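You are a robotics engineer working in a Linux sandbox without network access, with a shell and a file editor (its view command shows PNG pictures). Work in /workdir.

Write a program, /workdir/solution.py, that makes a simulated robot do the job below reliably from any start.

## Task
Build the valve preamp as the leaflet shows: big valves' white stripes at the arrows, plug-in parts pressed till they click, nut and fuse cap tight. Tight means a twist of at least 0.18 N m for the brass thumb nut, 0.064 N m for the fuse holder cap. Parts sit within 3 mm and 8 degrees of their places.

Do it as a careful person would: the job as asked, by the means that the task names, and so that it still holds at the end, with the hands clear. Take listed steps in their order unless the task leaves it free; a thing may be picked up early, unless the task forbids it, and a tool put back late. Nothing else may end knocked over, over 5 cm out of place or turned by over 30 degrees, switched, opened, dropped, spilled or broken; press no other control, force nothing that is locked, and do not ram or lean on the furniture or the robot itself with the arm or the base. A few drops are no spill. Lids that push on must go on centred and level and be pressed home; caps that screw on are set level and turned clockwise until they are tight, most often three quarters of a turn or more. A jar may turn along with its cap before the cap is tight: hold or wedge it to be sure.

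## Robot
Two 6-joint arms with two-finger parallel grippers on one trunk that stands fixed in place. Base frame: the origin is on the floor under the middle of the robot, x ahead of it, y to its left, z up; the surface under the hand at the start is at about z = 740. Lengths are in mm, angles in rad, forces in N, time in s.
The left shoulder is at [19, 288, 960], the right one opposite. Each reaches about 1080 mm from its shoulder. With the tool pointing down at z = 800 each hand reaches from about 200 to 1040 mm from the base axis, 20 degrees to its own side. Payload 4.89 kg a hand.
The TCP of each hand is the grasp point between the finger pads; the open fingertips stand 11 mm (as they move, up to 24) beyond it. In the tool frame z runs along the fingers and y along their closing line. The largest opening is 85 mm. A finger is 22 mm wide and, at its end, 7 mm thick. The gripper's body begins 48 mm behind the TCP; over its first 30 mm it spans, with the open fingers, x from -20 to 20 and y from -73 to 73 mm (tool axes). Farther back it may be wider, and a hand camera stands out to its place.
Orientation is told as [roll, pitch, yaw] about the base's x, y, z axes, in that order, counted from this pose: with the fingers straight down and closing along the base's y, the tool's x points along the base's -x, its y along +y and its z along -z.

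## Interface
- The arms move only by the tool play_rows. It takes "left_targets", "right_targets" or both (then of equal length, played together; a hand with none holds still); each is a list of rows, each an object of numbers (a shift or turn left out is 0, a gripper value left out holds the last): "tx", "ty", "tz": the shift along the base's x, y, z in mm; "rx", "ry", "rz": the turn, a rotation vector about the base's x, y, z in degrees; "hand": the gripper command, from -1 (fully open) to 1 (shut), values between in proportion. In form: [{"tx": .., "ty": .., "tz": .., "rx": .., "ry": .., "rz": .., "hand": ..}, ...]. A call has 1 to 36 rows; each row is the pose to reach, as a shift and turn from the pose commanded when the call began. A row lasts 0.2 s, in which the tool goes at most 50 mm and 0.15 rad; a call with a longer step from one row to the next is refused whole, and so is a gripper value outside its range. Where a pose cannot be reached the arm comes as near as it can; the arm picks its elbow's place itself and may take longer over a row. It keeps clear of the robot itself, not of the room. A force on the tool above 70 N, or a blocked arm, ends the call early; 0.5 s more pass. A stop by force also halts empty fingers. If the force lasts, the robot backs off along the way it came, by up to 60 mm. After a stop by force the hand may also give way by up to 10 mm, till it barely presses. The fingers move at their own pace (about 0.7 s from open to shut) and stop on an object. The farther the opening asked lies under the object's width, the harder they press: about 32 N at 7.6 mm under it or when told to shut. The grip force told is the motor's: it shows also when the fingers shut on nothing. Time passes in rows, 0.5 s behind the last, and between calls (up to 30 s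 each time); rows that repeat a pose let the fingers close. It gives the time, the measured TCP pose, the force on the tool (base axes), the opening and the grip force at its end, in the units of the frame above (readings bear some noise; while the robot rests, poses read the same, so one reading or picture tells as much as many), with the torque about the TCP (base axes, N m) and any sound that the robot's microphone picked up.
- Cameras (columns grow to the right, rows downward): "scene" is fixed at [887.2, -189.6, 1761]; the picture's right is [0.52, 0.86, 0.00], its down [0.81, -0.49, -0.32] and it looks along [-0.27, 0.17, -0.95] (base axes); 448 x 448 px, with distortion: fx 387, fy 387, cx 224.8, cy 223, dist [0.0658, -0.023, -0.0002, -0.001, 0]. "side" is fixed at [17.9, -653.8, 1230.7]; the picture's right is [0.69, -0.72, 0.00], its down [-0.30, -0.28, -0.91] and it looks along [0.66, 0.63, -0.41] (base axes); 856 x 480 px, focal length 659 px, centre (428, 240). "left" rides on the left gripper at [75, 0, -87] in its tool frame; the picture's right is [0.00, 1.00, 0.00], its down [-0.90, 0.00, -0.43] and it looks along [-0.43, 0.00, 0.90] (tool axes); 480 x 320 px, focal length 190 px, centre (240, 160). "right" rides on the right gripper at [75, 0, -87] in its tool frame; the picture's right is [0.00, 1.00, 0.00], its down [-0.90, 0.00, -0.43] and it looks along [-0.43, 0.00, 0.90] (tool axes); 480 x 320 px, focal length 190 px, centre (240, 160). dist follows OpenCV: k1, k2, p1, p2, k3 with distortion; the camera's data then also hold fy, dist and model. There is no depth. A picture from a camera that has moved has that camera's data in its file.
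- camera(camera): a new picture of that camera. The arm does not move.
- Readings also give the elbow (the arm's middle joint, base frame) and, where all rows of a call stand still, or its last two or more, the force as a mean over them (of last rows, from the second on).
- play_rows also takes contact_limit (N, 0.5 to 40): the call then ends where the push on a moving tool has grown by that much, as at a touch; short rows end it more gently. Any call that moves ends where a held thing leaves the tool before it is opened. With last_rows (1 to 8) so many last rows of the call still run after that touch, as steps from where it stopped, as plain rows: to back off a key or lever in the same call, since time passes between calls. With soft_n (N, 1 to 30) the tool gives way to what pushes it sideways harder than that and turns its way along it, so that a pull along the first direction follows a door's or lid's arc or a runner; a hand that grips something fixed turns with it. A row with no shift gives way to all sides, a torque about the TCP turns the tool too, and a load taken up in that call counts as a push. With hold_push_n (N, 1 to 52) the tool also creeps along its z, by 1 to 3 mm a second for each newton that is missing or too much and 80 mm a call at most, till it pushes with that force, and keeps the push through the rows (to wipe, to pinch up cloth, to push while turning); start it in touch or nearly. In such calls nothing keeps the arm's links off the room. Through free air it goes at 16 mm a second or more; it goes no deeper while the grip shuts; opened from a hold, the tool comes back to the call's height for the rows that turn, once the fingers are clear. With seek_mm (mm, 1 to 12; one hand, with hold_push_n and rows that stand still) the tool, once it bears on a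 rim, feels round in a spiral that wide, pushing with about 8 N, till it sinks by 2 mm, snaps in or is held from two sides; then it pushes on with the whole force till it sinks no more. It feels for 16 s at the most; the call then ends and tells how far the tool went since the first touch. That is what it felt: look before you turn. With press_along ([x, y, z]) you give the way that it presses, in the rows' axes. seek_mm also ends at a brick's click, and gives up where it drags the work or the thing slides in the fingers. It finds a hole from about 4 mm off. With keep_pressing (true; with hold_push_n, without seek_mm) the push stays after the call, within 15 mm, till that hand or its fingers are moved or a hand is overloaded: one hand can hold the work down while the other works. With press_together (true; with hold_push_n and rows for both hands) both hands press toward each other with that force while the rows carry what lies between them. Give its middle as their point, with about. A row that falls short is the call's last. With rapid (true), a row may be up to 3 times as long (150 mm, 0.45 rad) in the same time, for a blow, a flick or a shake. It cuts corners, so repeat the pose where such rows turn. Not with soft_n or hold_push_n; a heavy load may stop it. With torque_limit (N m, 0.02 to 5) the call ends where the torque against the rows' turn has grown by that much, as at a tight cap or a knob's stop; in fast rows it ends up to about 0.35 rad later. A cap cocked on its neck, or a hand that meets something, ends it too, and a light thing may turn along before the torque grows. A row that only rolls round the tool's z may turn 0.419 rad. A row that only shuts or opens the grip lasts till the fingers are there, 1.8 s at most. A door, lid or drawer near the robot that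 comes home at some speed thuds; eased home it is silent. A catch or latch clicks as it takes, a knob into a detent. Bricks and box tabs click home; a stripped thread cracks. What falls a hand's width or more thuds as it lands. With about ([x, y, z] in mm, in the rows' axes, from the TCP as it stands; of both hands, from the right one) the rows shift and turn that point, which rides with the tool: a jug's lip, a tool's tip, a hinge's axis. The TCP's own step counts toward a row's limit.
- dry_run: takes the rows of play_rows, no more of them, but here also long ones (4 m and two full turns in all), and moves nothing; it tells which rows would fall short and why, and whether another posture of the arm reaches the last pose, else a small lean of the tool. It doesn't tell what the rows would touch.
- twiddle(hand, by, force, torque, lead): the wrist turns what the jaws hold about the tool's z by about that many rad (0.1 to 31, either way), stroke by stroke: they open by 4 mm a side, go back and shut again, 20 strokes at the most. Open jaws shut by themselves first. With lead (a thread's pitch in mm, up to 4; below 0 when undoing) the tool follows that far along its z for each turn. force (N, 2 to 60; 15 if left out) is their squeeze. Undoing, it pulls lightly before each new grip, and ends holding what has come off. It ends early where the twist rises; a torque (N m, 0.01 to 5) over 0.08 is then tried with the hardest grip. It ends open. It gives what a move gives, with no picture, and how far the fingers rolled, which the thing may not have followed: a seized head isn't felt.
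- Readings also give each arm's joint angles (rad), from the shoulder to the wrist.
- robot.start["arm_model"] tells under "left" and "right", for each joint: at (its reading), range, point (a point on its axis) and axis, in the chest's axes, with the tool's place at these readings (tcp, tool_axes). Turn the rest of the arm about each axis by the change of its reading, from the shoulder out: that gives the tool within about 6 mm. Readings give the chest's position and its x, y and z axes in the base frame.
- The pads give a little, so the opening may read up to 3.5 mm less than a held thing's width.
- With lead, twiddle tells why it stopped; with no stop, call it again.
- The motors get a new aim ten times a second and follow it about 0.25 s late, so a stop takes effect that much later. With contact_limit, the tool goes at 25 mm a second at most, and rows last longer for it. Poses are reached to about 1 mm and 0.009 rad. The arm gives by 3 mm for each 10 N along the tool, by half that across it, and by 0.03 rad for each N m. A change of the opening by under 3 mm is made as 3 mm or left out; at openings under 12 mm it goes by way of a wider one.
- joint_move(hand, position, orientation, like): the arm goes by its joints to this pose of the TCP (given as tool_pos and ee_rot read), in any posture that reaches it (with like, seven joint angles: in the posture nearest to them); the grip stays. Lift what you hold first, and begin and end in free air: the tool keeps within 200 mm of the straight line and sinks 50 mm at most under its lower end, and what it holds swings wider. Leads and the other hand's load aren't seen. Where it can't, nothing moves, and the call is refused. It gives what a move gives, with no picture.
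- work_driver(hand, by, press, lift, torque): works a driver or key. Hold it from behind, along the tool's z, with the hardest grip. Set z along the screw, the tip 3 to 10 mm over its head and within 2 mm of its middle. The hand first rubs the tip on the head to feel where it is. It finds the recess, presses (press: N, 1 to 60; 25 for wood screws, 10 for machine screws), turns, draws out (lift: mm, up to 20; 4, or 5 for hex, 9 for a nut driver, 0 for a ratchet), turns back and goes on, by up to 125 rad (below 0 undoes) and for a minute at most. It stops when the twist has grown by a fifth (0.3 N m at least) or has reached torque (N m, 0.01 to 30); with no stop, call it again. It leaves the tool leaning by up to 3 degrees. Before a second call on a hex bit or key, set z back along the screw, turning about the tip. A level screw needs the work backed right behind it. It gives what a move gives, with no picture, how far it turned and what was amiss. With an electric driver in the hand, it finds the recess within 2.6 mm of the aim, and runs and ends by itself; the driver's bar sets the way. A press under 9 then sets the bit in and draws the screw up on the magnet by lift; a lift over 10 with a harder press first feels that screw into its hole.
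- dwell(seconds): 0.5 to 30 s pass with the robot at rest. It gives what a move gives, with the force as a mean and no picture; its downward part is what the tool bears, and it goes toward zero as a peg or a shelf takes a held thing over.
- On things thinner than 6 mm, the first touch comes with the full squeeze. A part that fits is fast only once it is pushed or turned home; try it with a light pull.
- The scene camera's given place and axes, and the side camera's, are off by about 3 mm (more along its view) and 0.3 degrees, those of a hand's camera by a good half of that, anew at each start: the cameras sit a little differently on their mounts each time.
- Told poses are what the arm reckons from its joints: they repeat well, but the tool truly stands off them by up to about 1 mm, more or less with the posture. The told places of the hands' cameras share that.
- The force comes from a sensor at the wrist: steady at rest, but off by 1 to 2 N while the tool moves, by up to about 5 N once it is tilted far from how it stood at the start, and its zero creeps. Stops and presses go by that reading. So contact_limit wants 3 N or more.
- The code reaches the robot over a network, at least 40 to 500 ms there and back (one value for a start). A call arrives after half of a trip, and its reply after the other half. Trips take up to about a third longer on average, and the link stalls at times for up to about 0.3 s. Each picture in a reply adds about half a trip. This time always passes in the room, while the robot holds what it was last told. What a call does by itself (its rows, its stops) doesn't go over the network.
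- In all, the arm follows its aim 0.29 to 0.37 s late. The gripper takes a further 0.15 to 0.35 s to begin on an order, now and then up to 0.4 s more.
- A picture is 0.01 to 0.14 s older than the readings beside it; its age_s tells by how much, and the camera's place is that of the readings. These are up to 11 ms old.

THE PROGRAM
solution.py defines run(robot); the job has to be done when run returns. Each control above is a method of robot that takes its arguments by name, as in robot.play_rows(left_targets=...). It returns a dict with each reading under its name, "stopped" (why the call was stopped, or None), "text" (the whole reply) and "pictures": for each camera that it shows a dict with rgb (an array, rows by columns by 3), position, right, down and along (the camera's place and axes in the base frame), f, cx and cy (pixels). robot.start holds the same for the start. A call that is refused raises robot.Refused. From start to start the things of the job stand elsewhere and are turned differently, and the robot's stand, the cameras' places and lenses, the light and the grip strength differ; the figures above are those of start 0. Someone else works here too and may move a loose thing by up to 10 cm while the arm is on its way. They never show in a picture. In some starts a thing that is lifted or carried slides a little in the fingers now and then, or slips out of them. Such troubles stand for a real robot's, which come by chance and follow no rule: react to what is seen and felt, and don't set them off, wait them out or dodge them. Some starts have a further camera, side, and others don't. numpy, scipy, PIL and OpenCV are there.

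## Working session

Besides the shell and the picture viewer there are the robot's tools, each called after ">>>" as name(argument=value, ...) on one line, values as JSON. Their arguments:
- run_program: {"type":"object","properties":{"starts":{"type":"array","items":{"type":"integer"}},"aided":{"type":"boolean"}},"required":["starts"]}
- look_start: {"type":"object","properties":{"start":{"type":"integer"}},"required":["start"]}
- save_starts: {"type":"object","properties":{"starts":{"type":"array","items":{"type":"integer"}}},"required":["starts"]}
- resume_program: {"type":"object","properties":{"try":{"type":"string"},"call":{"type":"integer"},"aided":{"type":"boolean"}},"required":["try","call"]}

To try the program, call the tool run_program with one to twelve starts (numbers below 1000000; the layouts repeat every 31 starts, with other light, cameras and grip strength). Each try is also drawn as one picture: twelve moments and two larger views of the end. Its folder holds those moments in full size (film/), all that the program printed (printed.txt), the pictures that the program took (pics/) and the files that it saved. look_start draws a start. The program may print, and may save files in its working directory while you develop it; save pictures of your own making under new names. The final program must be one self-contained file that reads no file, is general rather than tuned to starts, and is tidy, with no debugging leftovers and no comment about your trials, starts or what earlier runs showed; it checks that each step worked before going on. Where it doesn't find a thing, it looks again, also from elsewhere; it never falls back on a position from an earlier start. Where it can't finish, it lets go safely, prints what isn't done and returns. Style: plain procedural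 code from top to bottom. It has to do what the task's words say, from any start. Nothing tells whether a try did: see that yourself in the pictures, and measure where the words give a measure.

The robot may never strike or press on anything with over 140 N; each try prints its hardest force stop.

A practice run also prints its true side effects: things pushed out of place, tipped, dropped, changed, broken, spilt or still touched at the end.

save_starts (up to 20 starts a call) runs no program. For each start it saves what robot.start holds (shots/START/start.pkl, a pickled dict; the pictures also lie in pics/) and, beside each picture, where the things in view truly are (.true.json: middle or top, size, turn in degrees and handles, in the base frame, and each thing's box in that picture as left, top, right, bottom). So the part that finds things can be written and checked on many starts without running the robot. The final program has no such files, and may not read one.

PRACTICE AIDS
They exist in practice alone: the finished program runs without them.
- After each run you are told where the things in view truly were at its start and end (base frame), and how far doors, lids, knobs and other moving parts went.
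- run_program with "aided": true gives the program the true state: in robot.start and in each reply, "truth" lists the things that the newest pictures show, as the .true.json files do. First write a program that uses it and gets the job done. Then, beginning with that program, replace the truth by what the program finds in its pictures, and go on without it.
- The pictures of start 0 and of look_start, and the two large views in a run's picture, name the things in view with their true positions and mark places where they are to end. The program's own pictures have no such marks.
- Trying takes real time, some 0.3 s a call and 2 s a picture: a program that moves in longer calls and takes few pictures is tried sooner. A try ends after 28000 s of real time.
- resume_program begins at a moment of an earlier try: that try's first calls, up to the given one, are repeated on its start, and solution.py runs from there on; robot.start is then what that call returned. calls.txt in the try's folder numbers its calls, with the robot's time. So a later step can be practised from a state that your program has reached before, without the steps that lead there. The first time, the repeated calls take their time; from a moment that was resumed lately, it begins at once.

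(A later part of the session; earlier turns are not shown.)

View /workdir/tmp/side0.png

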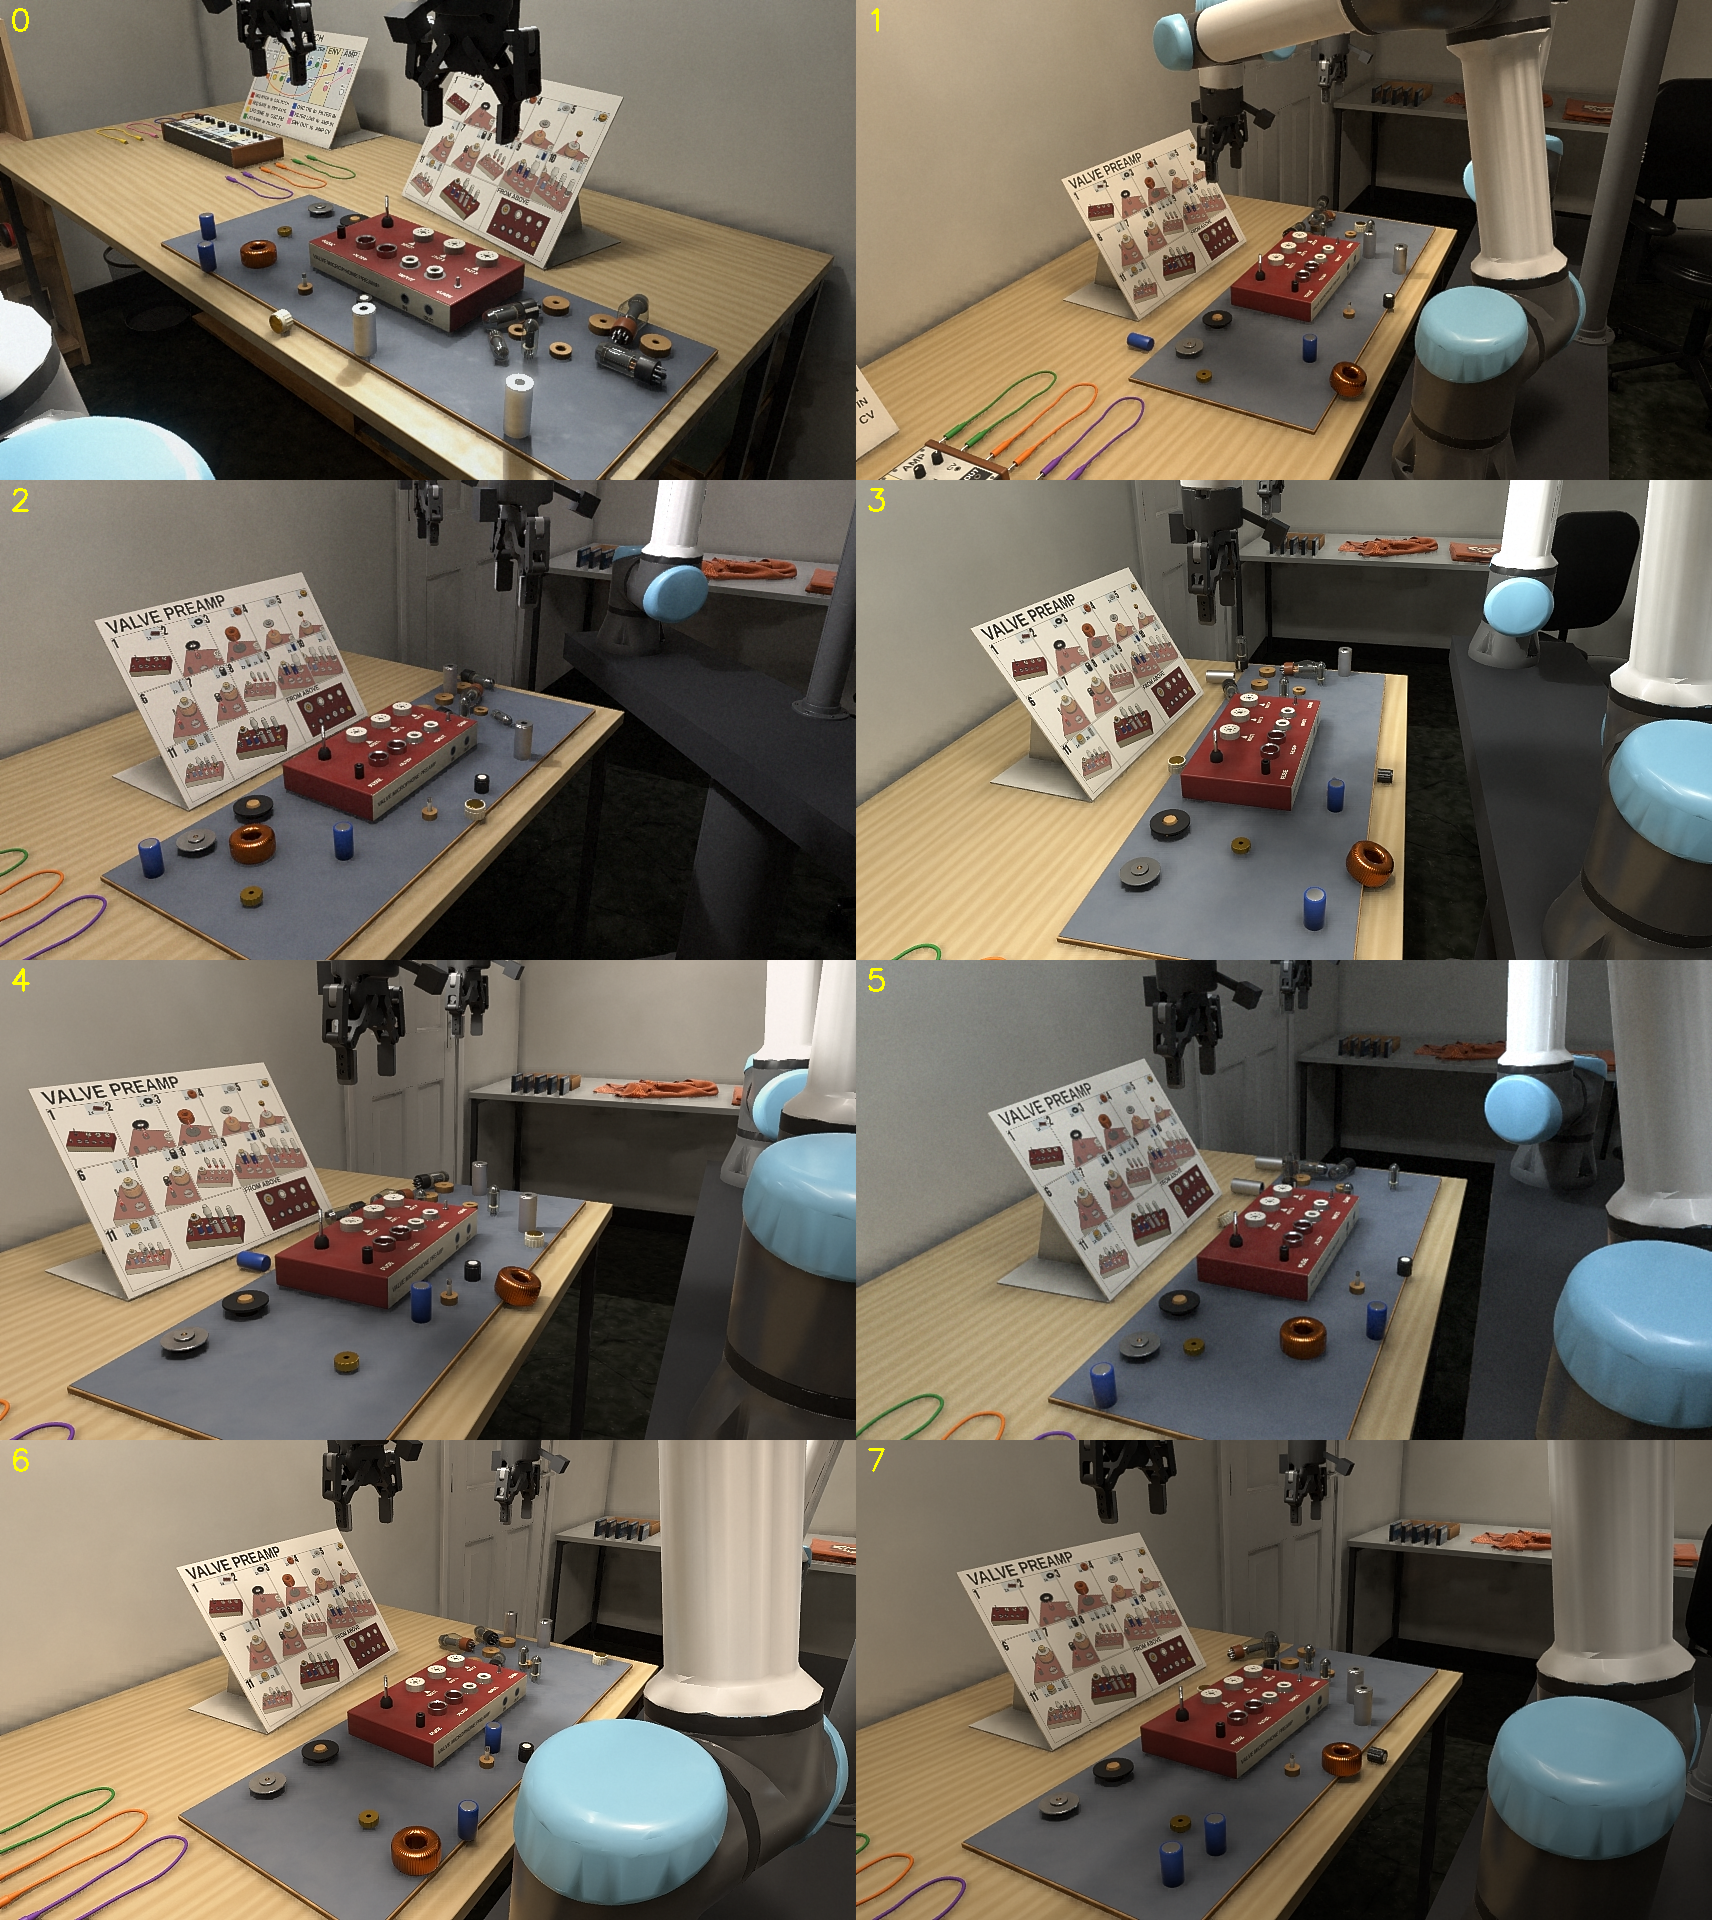

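View /workdir/tmp/side1.png

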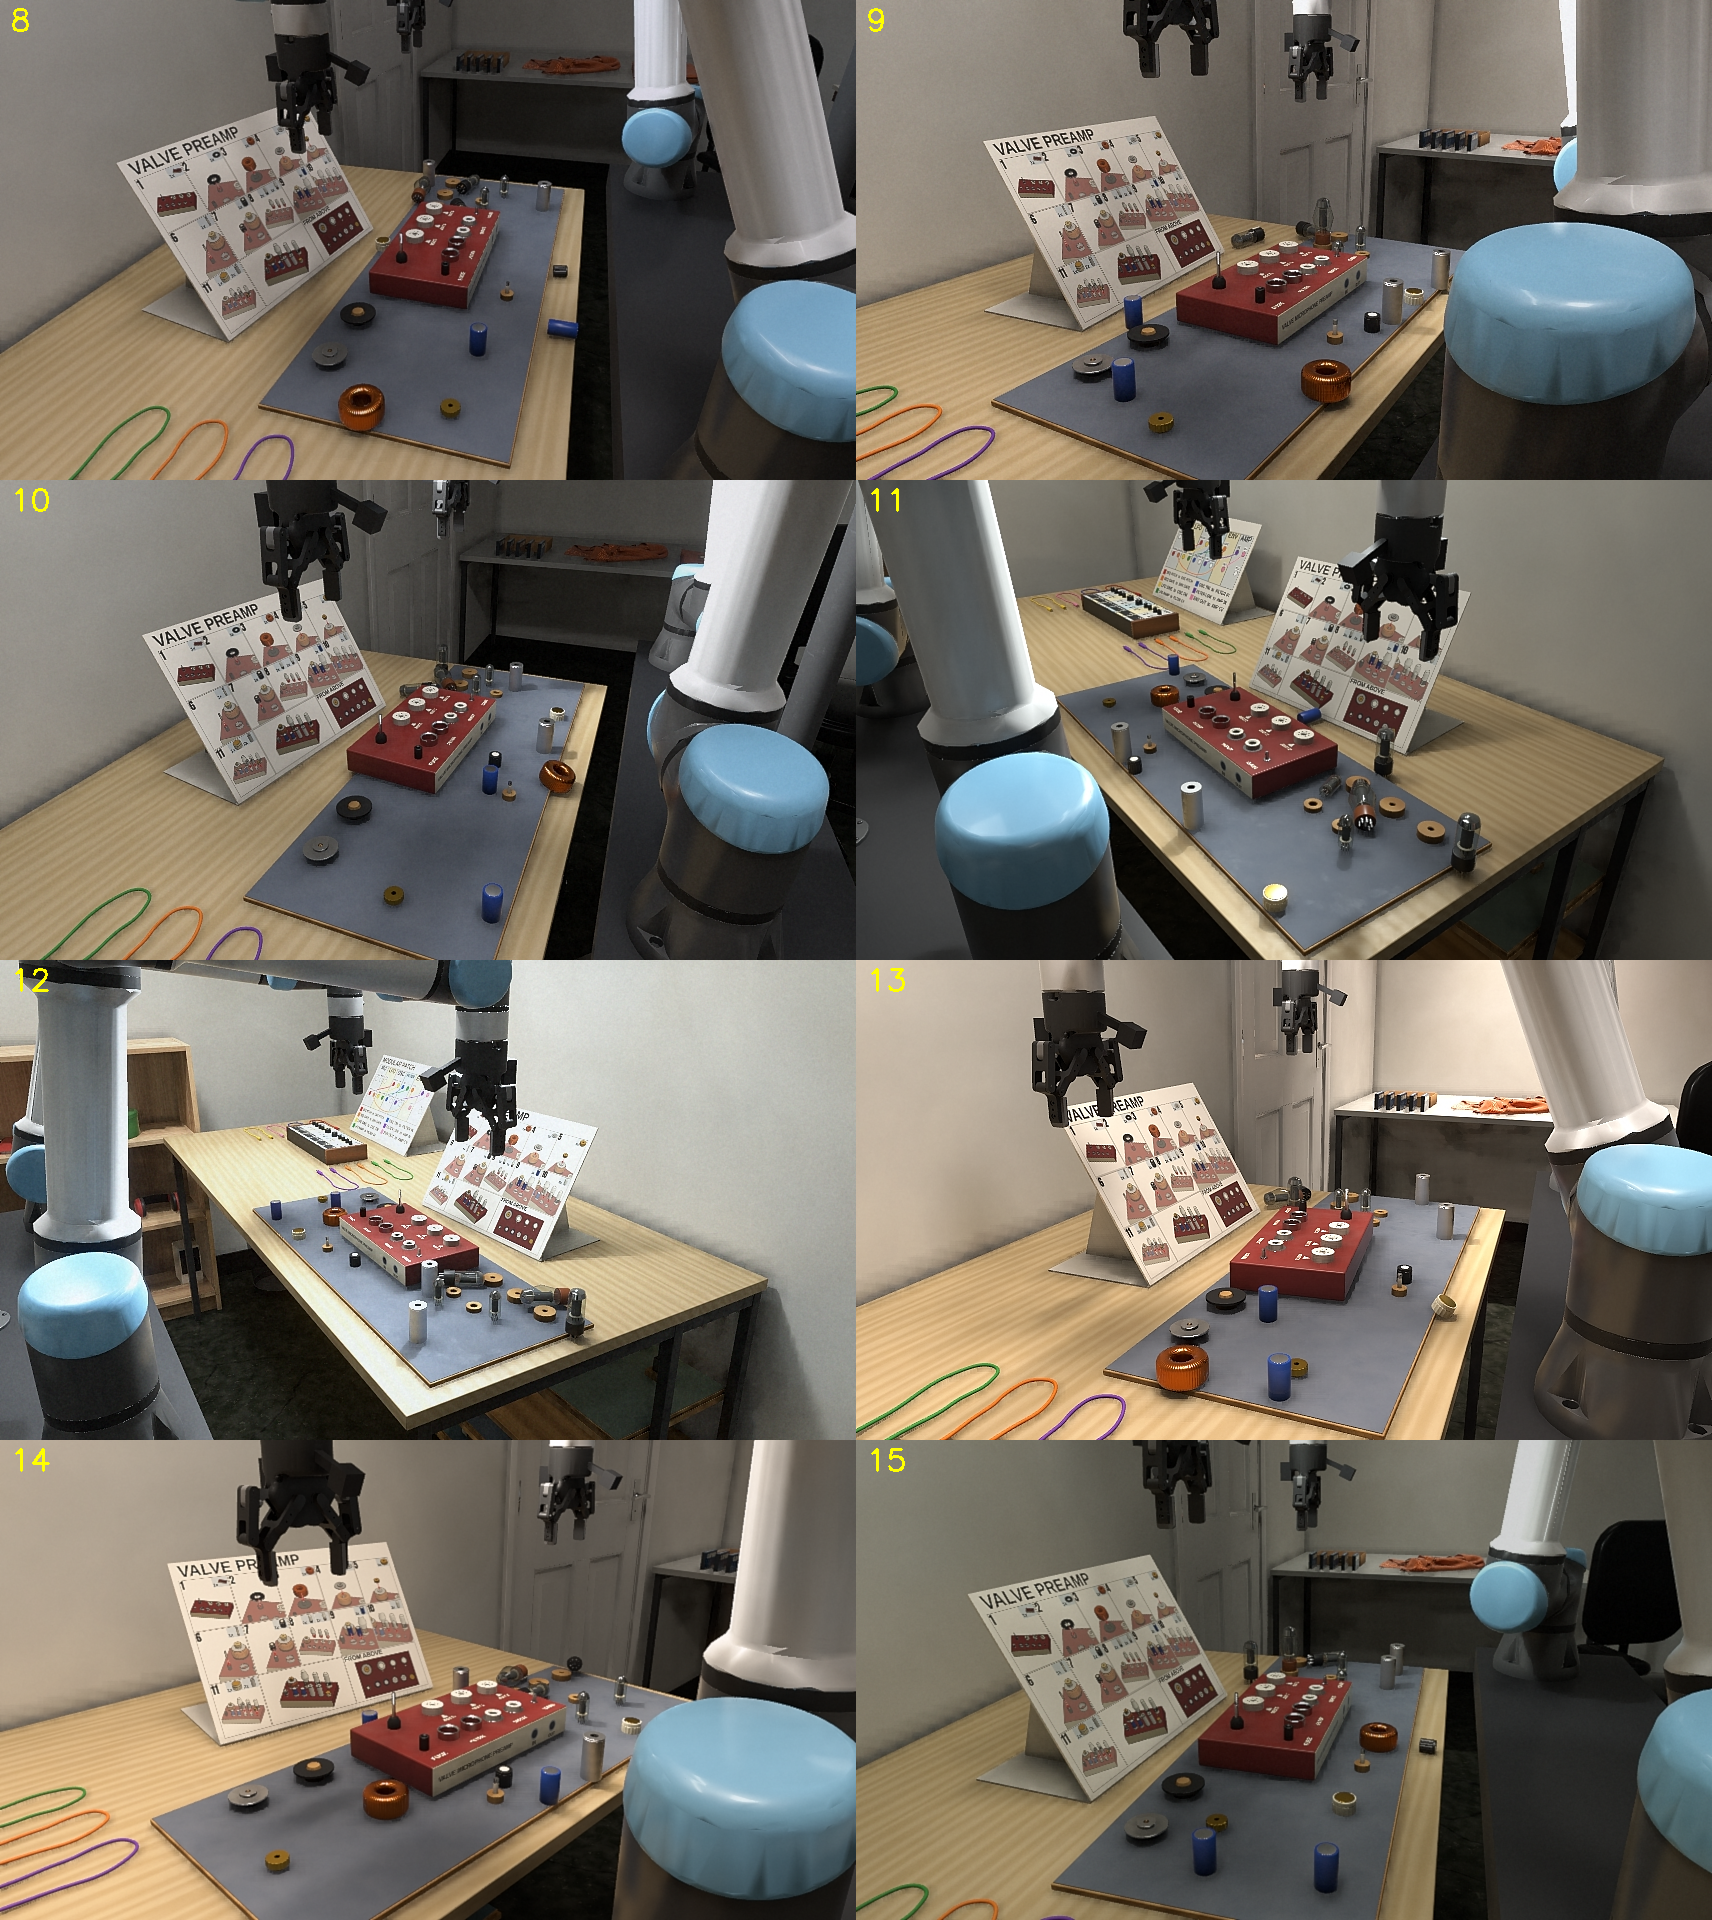

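View /workdir/tmp/side2.png

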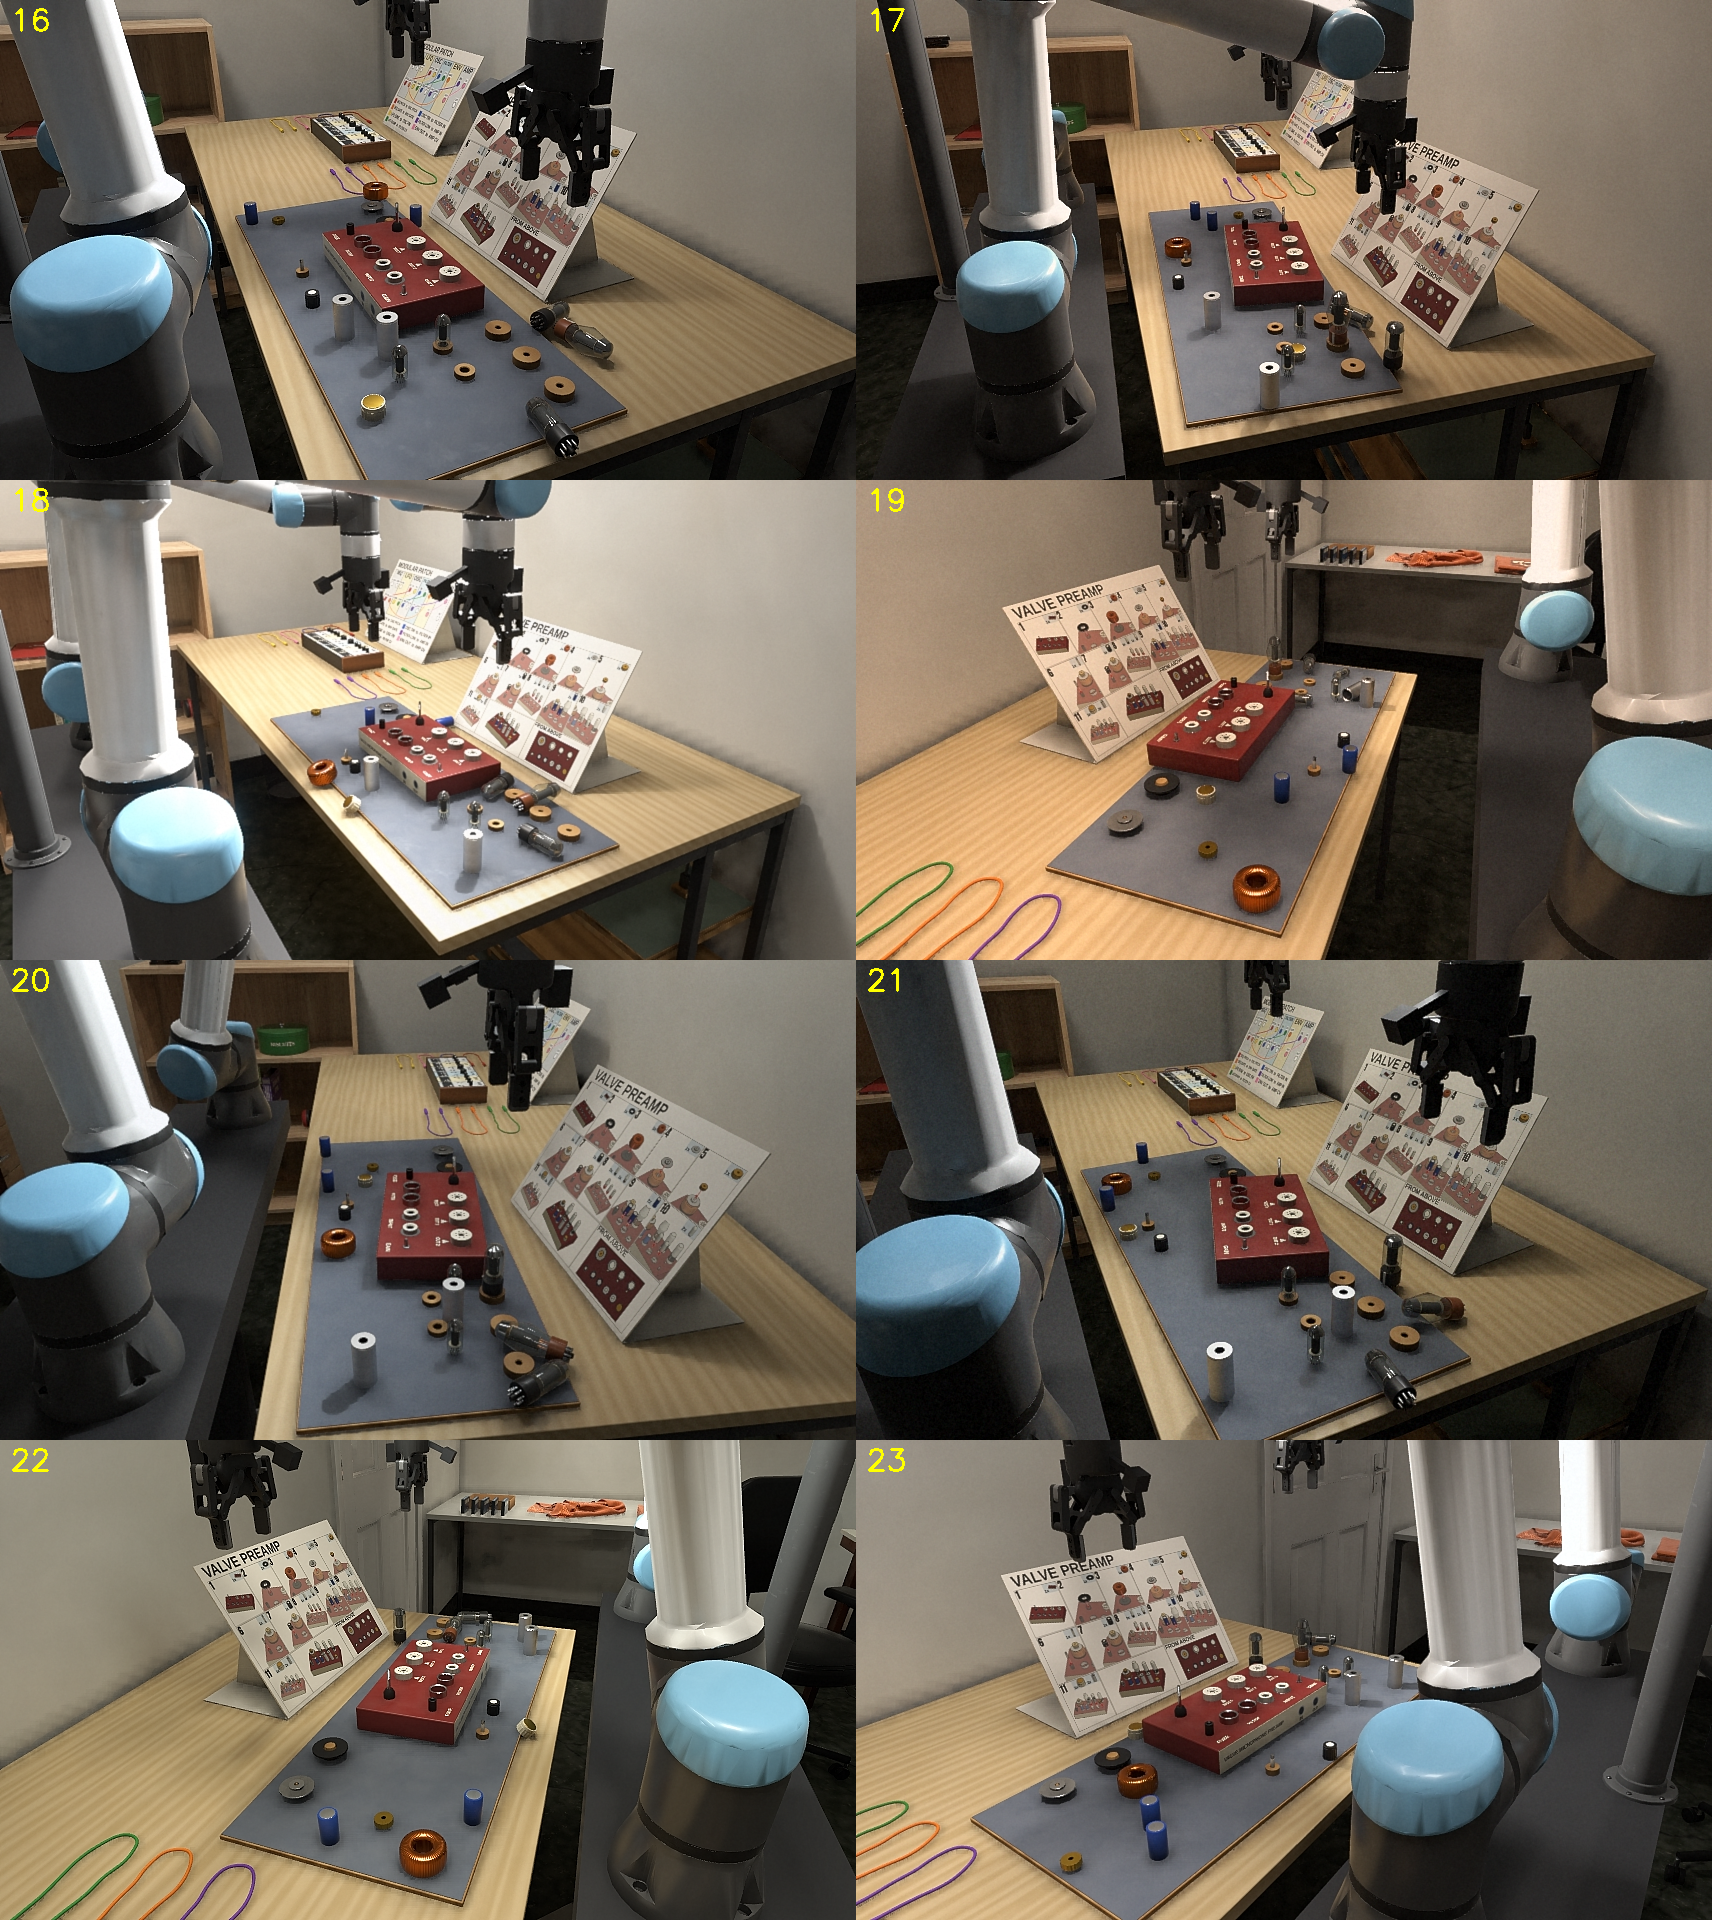

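View /workdir/tmp/side3.png

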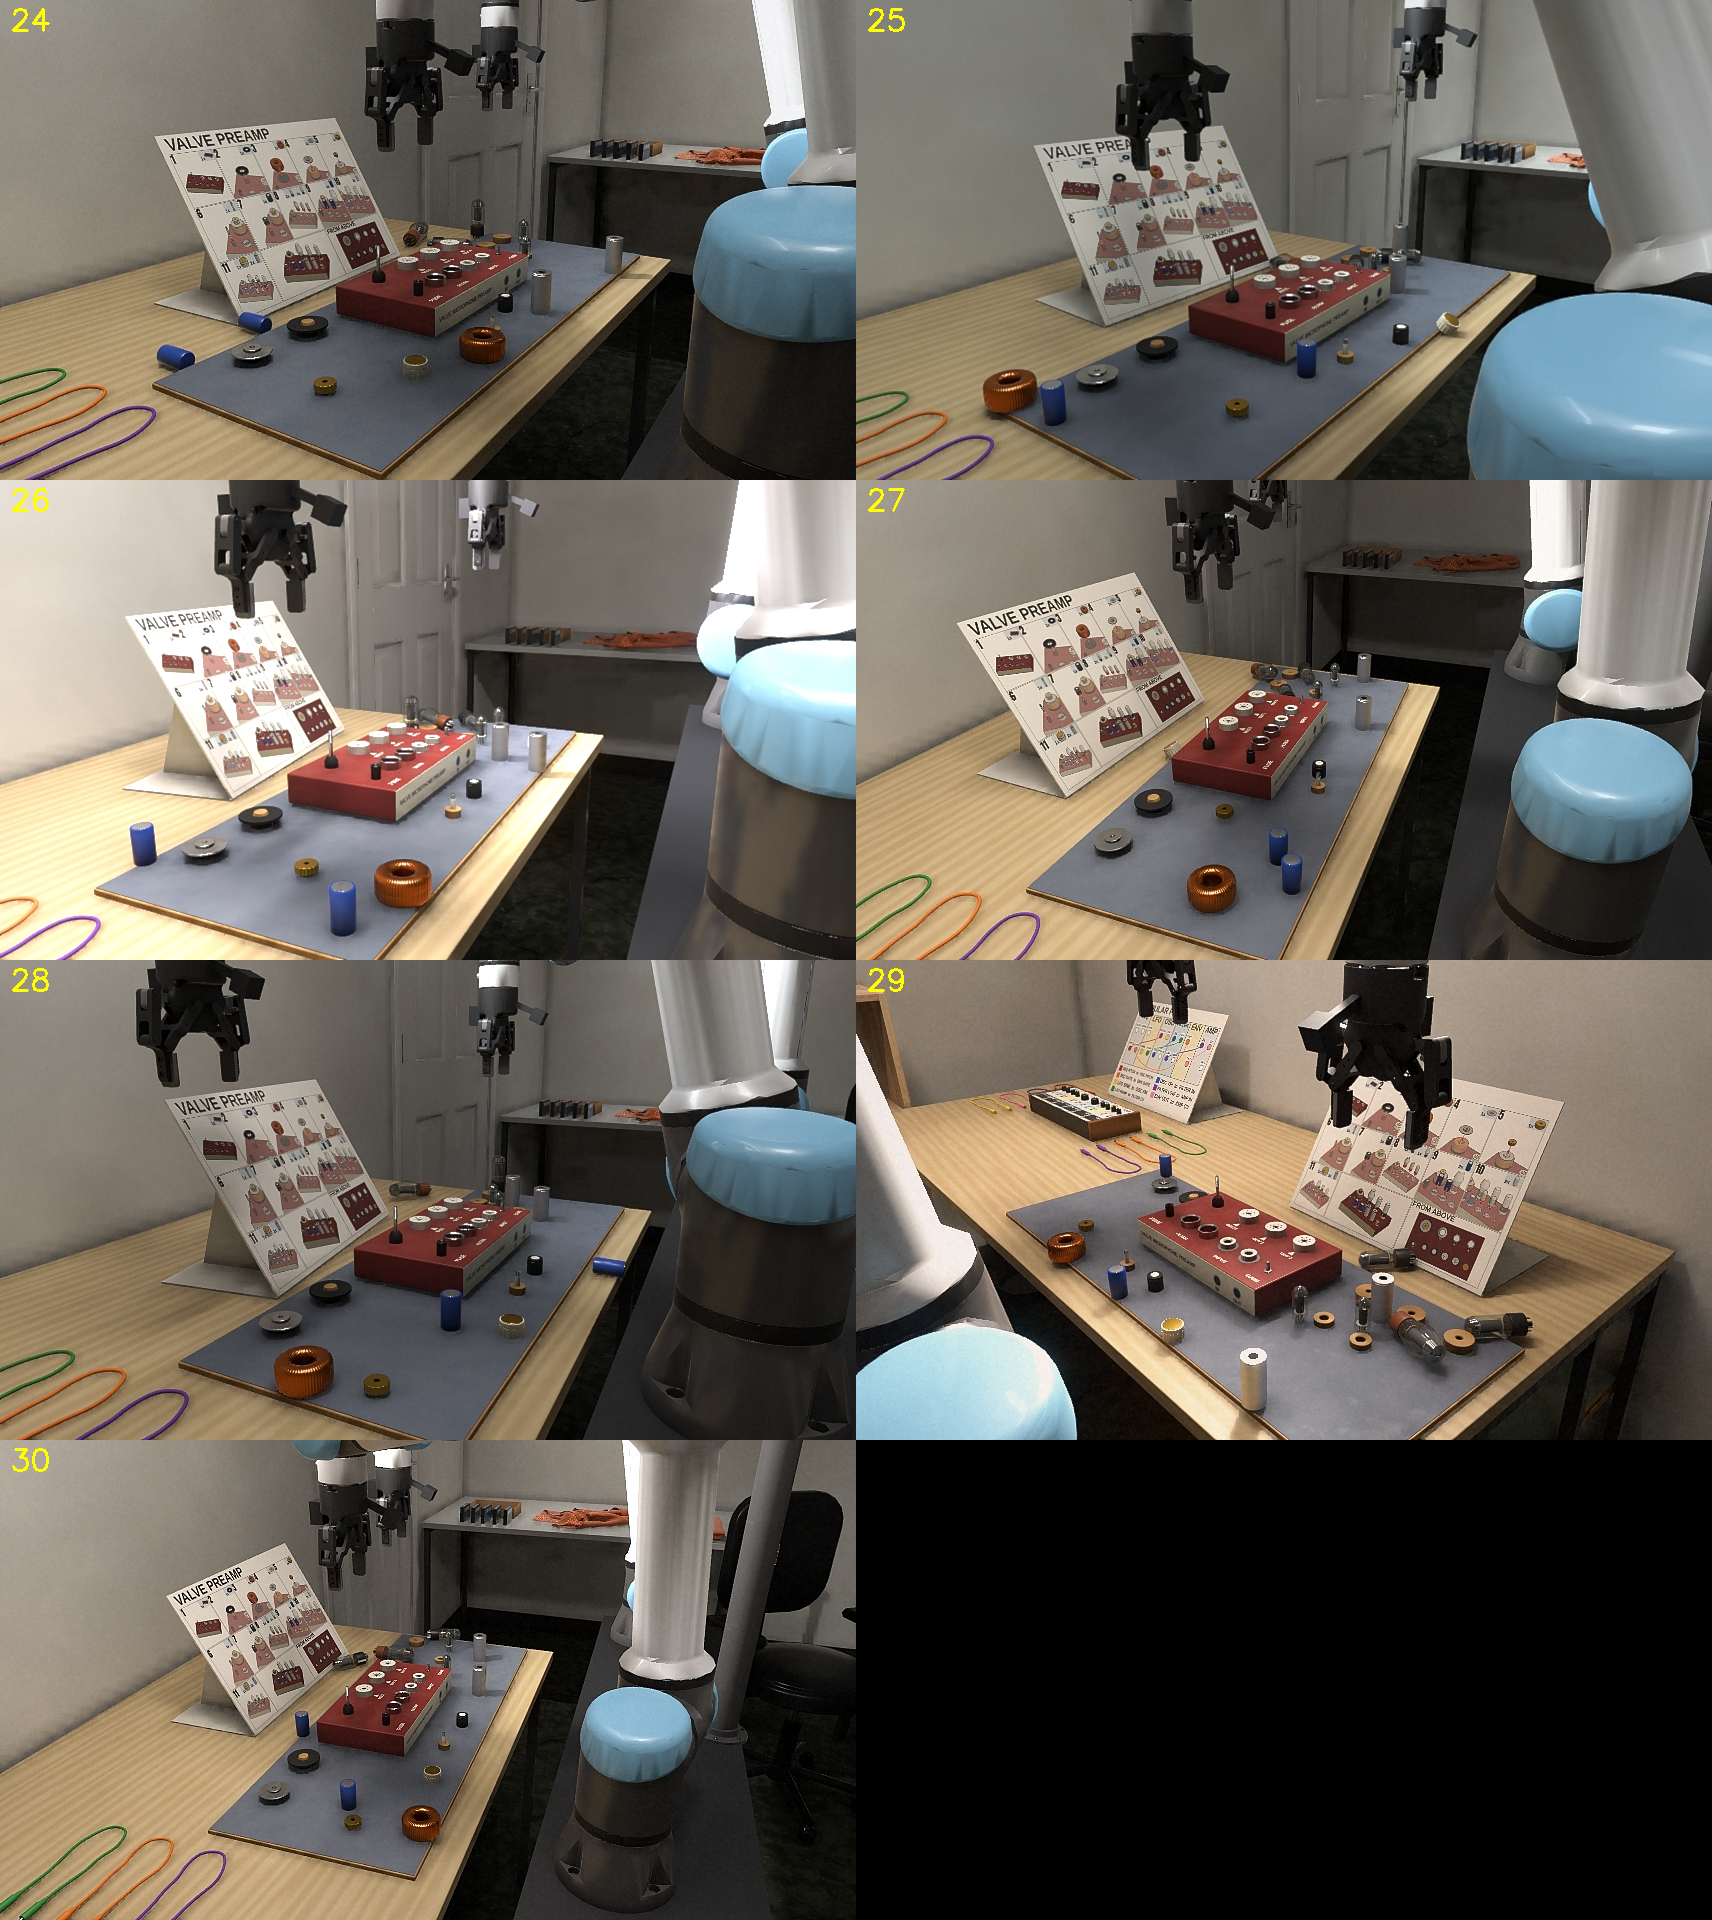

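```bash
cd /workdir; mkdir -p dev; cat > dev/xlib.py <<'E'
import numpy as np, cv2, time, pickle
from scipy.spatial.transform import Rotation as Rot
R0=np.diag([-1.,1,-1])
S={}
def tool_R(rpy): return Rot.from_euler('xyz',rpy).as_matrix()@R0
def rot(ax,deg): return Rot.from_rotvec(np.array(ax,float)/np.linalg.norm(ax)*np.radians(deg)).as_matrix()
def pose(h):
    r=S['r']; return np.array(r[h+'_tool_pos'],float),tool_R(r[h+'_ee_rot'])
def note(r,tag=''):
    S['r']=r; S['n']=S.get('n',0)+1
    print(S['n'],tag,'t',r['t'],'real %.1f'%(time.time()-S['t0']),'stop',r['stopped'],list(r['pictures']))
    return r
def init(robot):
    S['robot']=robot; S['t0']=time.time(); S['r']=robot.start
def show(h):
    r=S['r']; print('   ',h,r[h+'_tool_pos'],r[h+'_ee_rot'],'F',r[h+'_wrist_force'],'T',r[h+'_torque'],'w',r[h+'_gripper_width'],r[h+'_gripper_force'],r[h+'_joint angles'])
def go(h,p=None,R=None,hand=None,step=45,astep=0.14,hold=0,**kw):
    p0,Ra=pose(h)
    p=p0 if p is None else np.array(p,float); R=Ra if R is None else R
    rv=Rot.from_matrix(R@Ra.T).as_rotvec(); d=p-p0
    n=int(max(1,np.ceil(np.linalg.norm(d)/step),np.ceil(np.linalg.norm(rv)/astep)))
    rows=[]
    for i in range(1,n+1+hold):
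        a=min(1,i/n); t=d*a; w=np.degrees(rv*a)
        row=dict(tx=t[0],ty=t[1],tz=t[2],rx=w[0],ry=w[1],rz=w[2])
        if hand is not None: row['hand']=hand
        rows.append({k:float(v) for k,v in row.items()})
    r=note(S['robot'].play_rows(**{h+'_targets':rows},**kw),'go '+h); show(h); return r
def snap(c,name):
    r=note(S['robot'].camera(camera=c),'cam '+name)
    pickle.dump(r,open(name+'.pkl','wb'))
    cv2.imwrite(name+'.png',r['pictures'][c]['rgb'][...,::-1]); return r
E
cat > dev/x1.py <<'E'
def run(robot):
    init(robot)
    import os; print(os.getcwd(), os.path.exists('/workdir/dev/xlib.py'), os.cpu_count())
    print(robot.start.get('truth'))
    r=go('left',[500,400,1080])
    print(r['text']); print(r.keys())
    go('right',[600,-10,1080],hand=-1)
    R=rot([0,1,0],-35)@R0
    go('right',[700,-10,1000],R)
    snap('right','l0')
    for i,(y,x,z) in enumerate([(100,800,940),(0,800,940),(-100,800,940),(-100,765,880),(0,765,880),(100,765,880)]):
        if i>2: z+=20
        go('right',[x,y-10,z],R); snap('right','l%d'%(i+1))
    go('right',[700,-10,1000],R)
    go('right',[664,-10,920],R0); snap('right','c0')
    go('right',[700,60,880],R0); snap('right','c1')
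    go('right',[700,-80,880],R0); r=snap('right','c2')
    print(r['text']); print(r.get('truth'))
E
cat dev/xlib.py dev/x1.py > solution.py
python3 - <<'E'
import pickle,numpy as np
d=pickle.load(open('/workdir/shots/0/start.pkl','rb'))
p=d['pictures']['side']
def ray(p,u,v): return p['along']+p['right']*(u-p['cx'])/p['f']+p['down']*(v-p['cy'])/p['f']
def hit(p,u,v,z): r=ray(p,u,v); return p['position']+r*(z-p['position'][2])/r[2]
print(hit(p,402,197,740),hit(p,544,269,740))
a=hit(p,544,269,740); r=ray(p,624,96); print(p['position']+r*(a[1]-p['position'][1])/r[1])
E
```

```text
[930.93758794 293.62786431 740.        ] [ 855.65397549 -119.63190401  740.        ]
[1060.62296494 -119.63190401  994.4079377 ]
```

```bash
cd /workdir; python3 - <<'E'
import pickle,numpy as np
d=pickle.load(open('/workdir/shots/0/start.pkl','rb'))
p=d['pictures']['side']
def ray(p,u,v): return p['along']+p['right']*(u-p['cx'])/p['f']+p['down']*(v-p['cy'])/p['f']
def hit(p,u,v,z): r=ray(p,u,v); return p['position']+r*(z-p['position'][2])/r[2]
a=hit(p,544,269,740); b=hit(p,402,197,740); e=(b-a)/np.linalg.norm(b-a); r=ray(p,624,96); print(p['position']+r*((a-p['position'])@e)/(r@e))
E
cat > dev/x1.py <<'E'
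def run(robot):
    init(robot)
    import os; print(os.getcwd(), os.path.exists('/workdir/dev/xlib.py'), os.cpu_count())
    print(robot.start.get('truth'))
    r=go('left',[450,450,1080])
    print(r['text']); print(r.keys())
    go('right',[600,-10,1080],hand=-1)
    R=rot([0,0,1],-10)@rot([0,1,0],-35)@R0
    go('right',[750,80,1000],R)
    snap('right','l0')
    for i,(y,x,z) in enumerate([(190,890,970),(60,867,970),(-70,845,970),(-70,805,885),(60,827,885),(190,850,885)]):
        go('right',[x,y,z],R); snap('right','l%d'%(i+1))
    go('right',[700,-10,1000],R)
    go('right',[664,-10,920],R0); snap('right','c0')
    go('right',[700,60,880],R0); snap('right','c1')
    go('right',[700,-80,880],R0); r=snap('right','c2')
    print(r['text']); print(r.get('truth'))
E
cat dev/xlib.py dev/x1.py > solution.py
```

```text
[1006.85505022 -147.17623324 1006.59231637]
```

>>> run_program(starts=[0], aided=true)

```text
start 0: the program crashed; ended at 6 s after 4 calls; force stops 0; side effects: none; picture: runs/003_start0/film.png
truly, at the start (base frame, mm): preamp chassis middle [664.0, -10.0, 800.0], turned -89.0 degrees; rubber transformer pad middle [736.0, 211.0, 763.0], turned -89.0 degrees; ring transformer middle [533.0, 215.0, 764.0], turned 138.0 degrees; steel clamp disc middle [734.0, 311.0, 764.0], turned -89.0 degrees; cartridge fuse middle [523.0, 78.0, 765.0], turned -89.0 degrees; brass thumb nut middle [626.0, 276.0, 755.0], turned -175.0 degrees; rectifier valve middle [758.0, -328.0, 768.0], turned 98.0 degrees; output valve middle [665.0, -201.0, 764.0], turned 69.0 degrees; output valve middle [671.0, -374.0, 764.0], turned -178.0 degrees; small input valve middle [596.0, -230.0, 759.0], turned 140.0 degrees; valve shield middle [482.0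, -104.0, 780.0], turned -92.0 degrees; small input valve middle [615.0, -265.0, 777.0], turned -12.0 degrees; valve shield middle [494.0, -336.0, 780.0], turned 23.0 degrees; filter capacitor middle [463.0, 254.0, 771.0], turned 168.0 degrees; filter capacitor middle [527.0, 364.0, 771.0], turned 98.0 degrees; fuse holder cap middle [545.0, -31.0, 761.0], turned -64.0 degrees
truly, at the end (base frame, mm): preamp chassis middle [664.0, -10.0, 800.0], turned -89.0 degrees; rubber transformer pad middle [736.0, 211.0, 763.0], turned -89.0 degrees; ring transformer middle [533.0, 215.0, 764.0], turned 138.0 degrees; steel clamp disc middle [734.0, 311.0, 764.0], turned -89.0 degrees; cartridge fuse middle [523.0, 78.0, 765.0], turned -89.0 degrees; brass thumb nut middle [626.0, 276.0, 755.0], turned -175.0 degrees; rectifier valve middle [758.0, -328.0, 768.0], turned 98.0 degrees; output valve middle [665.0, -201.0, 764.0], turned 69.0 degrees; output valve middle [671.0, -374.0, 764.0], turned -178.0 degrees; small input valve middle [596.0, -230.0, 759.0], turned 140.0 degrees; valve shield middle [482.0, -104.0, 780.0], turned -92.0 degrees; small input valve middle [615.0, -265.0, 777.0], turned -12.0 degrees; valve shield middle [494.0, -336.0, 780.0], turned 23.0 degrees; filter capacitor middle [463.0, 254.0, 771.0], turned 168.0 degrees; filter capacitor middle [527.0, 364.0, 771.0], turned 98.0 degrees; fuse holder cap middle [545.0, -31.0, 761.0], turned -64.0 degrees
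61.0], 'size': [23.0, 23.0, 24.0], 'yaw': -64.0, 'tilt': 0, 'foot_top_z': [749.0, 773.0]}]
1 go left t 2.4 real 1.8 stop None []
    left [449.6, 449.9, 1080.1] [-0.004, -0.003, 0.0] F [-0.2, 0.2, 0.0] T [-0.02, -0.04, -0.01] w 85.1 0.1 [-0.429, -0.293, 0.0, 1.977, 1.686, 1.566, -0.429]
t: 2.4
left_tool_pos: [449.6, 449.9, 1080.1]
left_ee_rot: [-0.004, -0.003, 0.0]
left_wrist_force: [-0.2, 0.2, 0.0]
left_torque: [-0.02, -0.04, -0.01]
left_gripper_width: 85.1
left_gripper_force: 0.1
left_joint angles: [-0.429, -0.293, 0.0, 1.977, 1.686, 1.566, -0.429]
left_elbow: [-48.9, 362.0, 1366.8]
right_tool_pos: [501.4, -249.9, 1069.4]
right_ee_rot: [0.0, 0.0, 0.0]
right_wrist_force: [0.6, 0.2, -0.1]
right_torque: [-0.03, 0.09, 0.01]
right_gripper_width: 85.1
right_gripper_force: 0.0
right_joint angles: [0.08, -0.073, 0.0, 1.831, 1.756, 1.571, 0.08]
right_elbow: [28.1, -416.0, 1384.0]
left joints allow a turn about the tool's z of: [2.618, -3.491]
chest position: [-0.1, -0.0, 960.0]
chest axes: [[1.0, 0.0001, 0.0], [-0.0001, 1.0, 0.0], [0.0, 0.0, 1.0]]
dict_keys(['stopped', 'text', 't', 'left_tool_pos', 'left_ee_rot', 'left_wrist_force', 'left_torque', 'left_gripper_width', 'left_gripper_force', 'left_joint angles', 'left_elbow', 'right_tool_pos', 'right_ee_rot', 'right_wrist_force', 'right_torque', 'right_gripper_width', 'right_gripper_force', 'right_joint angles', 'right_elbow', "left joints allow a turn about the tool's z of", 'chest position', 'chest axes', 'truth', 'pictures'])
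2 go right t 4.4 real 3.8 stop None []
    right [599.9, -9.8, 1080.0] [-0.002, 0.002, 0.0] F [0.2, -0.5, 0.4] T [0.08, 0.02, -0.02] w 85.1 0.1 [0.45, 0.422, 0.0, 1.215, 1.634, 1.571, 0.45]
3 go right t 6.1 real 5.7 stop None []
    right [750.0, 80.3, 999.8] [0.003, -0.609, -0.177] F [1.0, -2.7, -1.8] T [0.31, -0.07, 0.21] w 85.1 0.0 [0.581, 0.744, 0.0, 1.138, 2.354, 1.972, 0.658]
Traceback (most recent call last):
  File "solution.py", line 42, in run
    snap('right','l0')
    ~~~~^^^^^^^^^^^^^^
  File "solution.py", line 30, in snap
    r=note(S['robot'].camera(camera=c),'cam '+name)
  File "solution.py", line 11, in note
    print(S['n'],tag,'t',r['t'],'real %.1f'%(time.time()-S['t0']),'stop',r['stopped'],list(r['pictures']))
                         ~^^^^^
KeyError: 't'
```

```bash
cd /workdir; ls -R runs | head -30; head -c 600 runs/003_start0/printed.txt; cat runs/003_start0/calls.txt; python3 - <<'E'
s=open('dev/xlib.py').read()
s=s.replace("    S['r']=r; S['n']","    if 't' in r: S['r']=r\n    S['n']").replace("r['t'],","r.get('t'),")
open('dev/xlib.py','w').write(s)
E
cat dev/xlib.py dev/x1.py > solution.py
```

```text
runs:
003_start0

runs/003_start0:
calls.txt
film
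film.png
pics
printed.txt
solution.py

runs/003_start0/film:
00_0s.png
01_0s.png
02_0s.png
03_6s.png
04_6s.png
05_6s.png
06_6s.png
07_6s.png
08_6s.png
09_6s.png
10_6s.png
11_6s.png

runs/003_start0/pics:
000_left.json
000_left.png
000_right.json
000_right.png
/workdir/runs/003_start0 True 2
[{'name': 'preamp chassis', 'centre': [664.0, -10.0, 800.0], 'size': [300.0, 170.0, 102.0], 'yaw': -89.0, 'tilt': 0, 'foot_top_z': [749.0, 851.0]}, {'name': 'rubber transformer pad', 'centre': [736.0, 211.0, 763.0], 'size': [56.0, 53.0, 4.0], 'yaw': -89.0, 'tilt': 0, 'foot_top_z': [761.0, 765.0]}, {'name': 'ring transformer', 'centre': [533.0, 215.0, 764.0], 'size': [58.0, 58.0, 30.0], 'yaw': 138.0, 'tilt': 0, 'foot_top_z': [749.0, 779.0]}, {'name': 'steel clamp disc', 'centre': [734.0, 311.0, 764.0], 'size': [50.0, 48.0, 6.0], 'yaw': -89.0, 'tilt': 0, 'foot_top1 2.4 s play_rows
2 4.4 s play_rows
3 6.1 s play_rows
4 6.2 s camera
```

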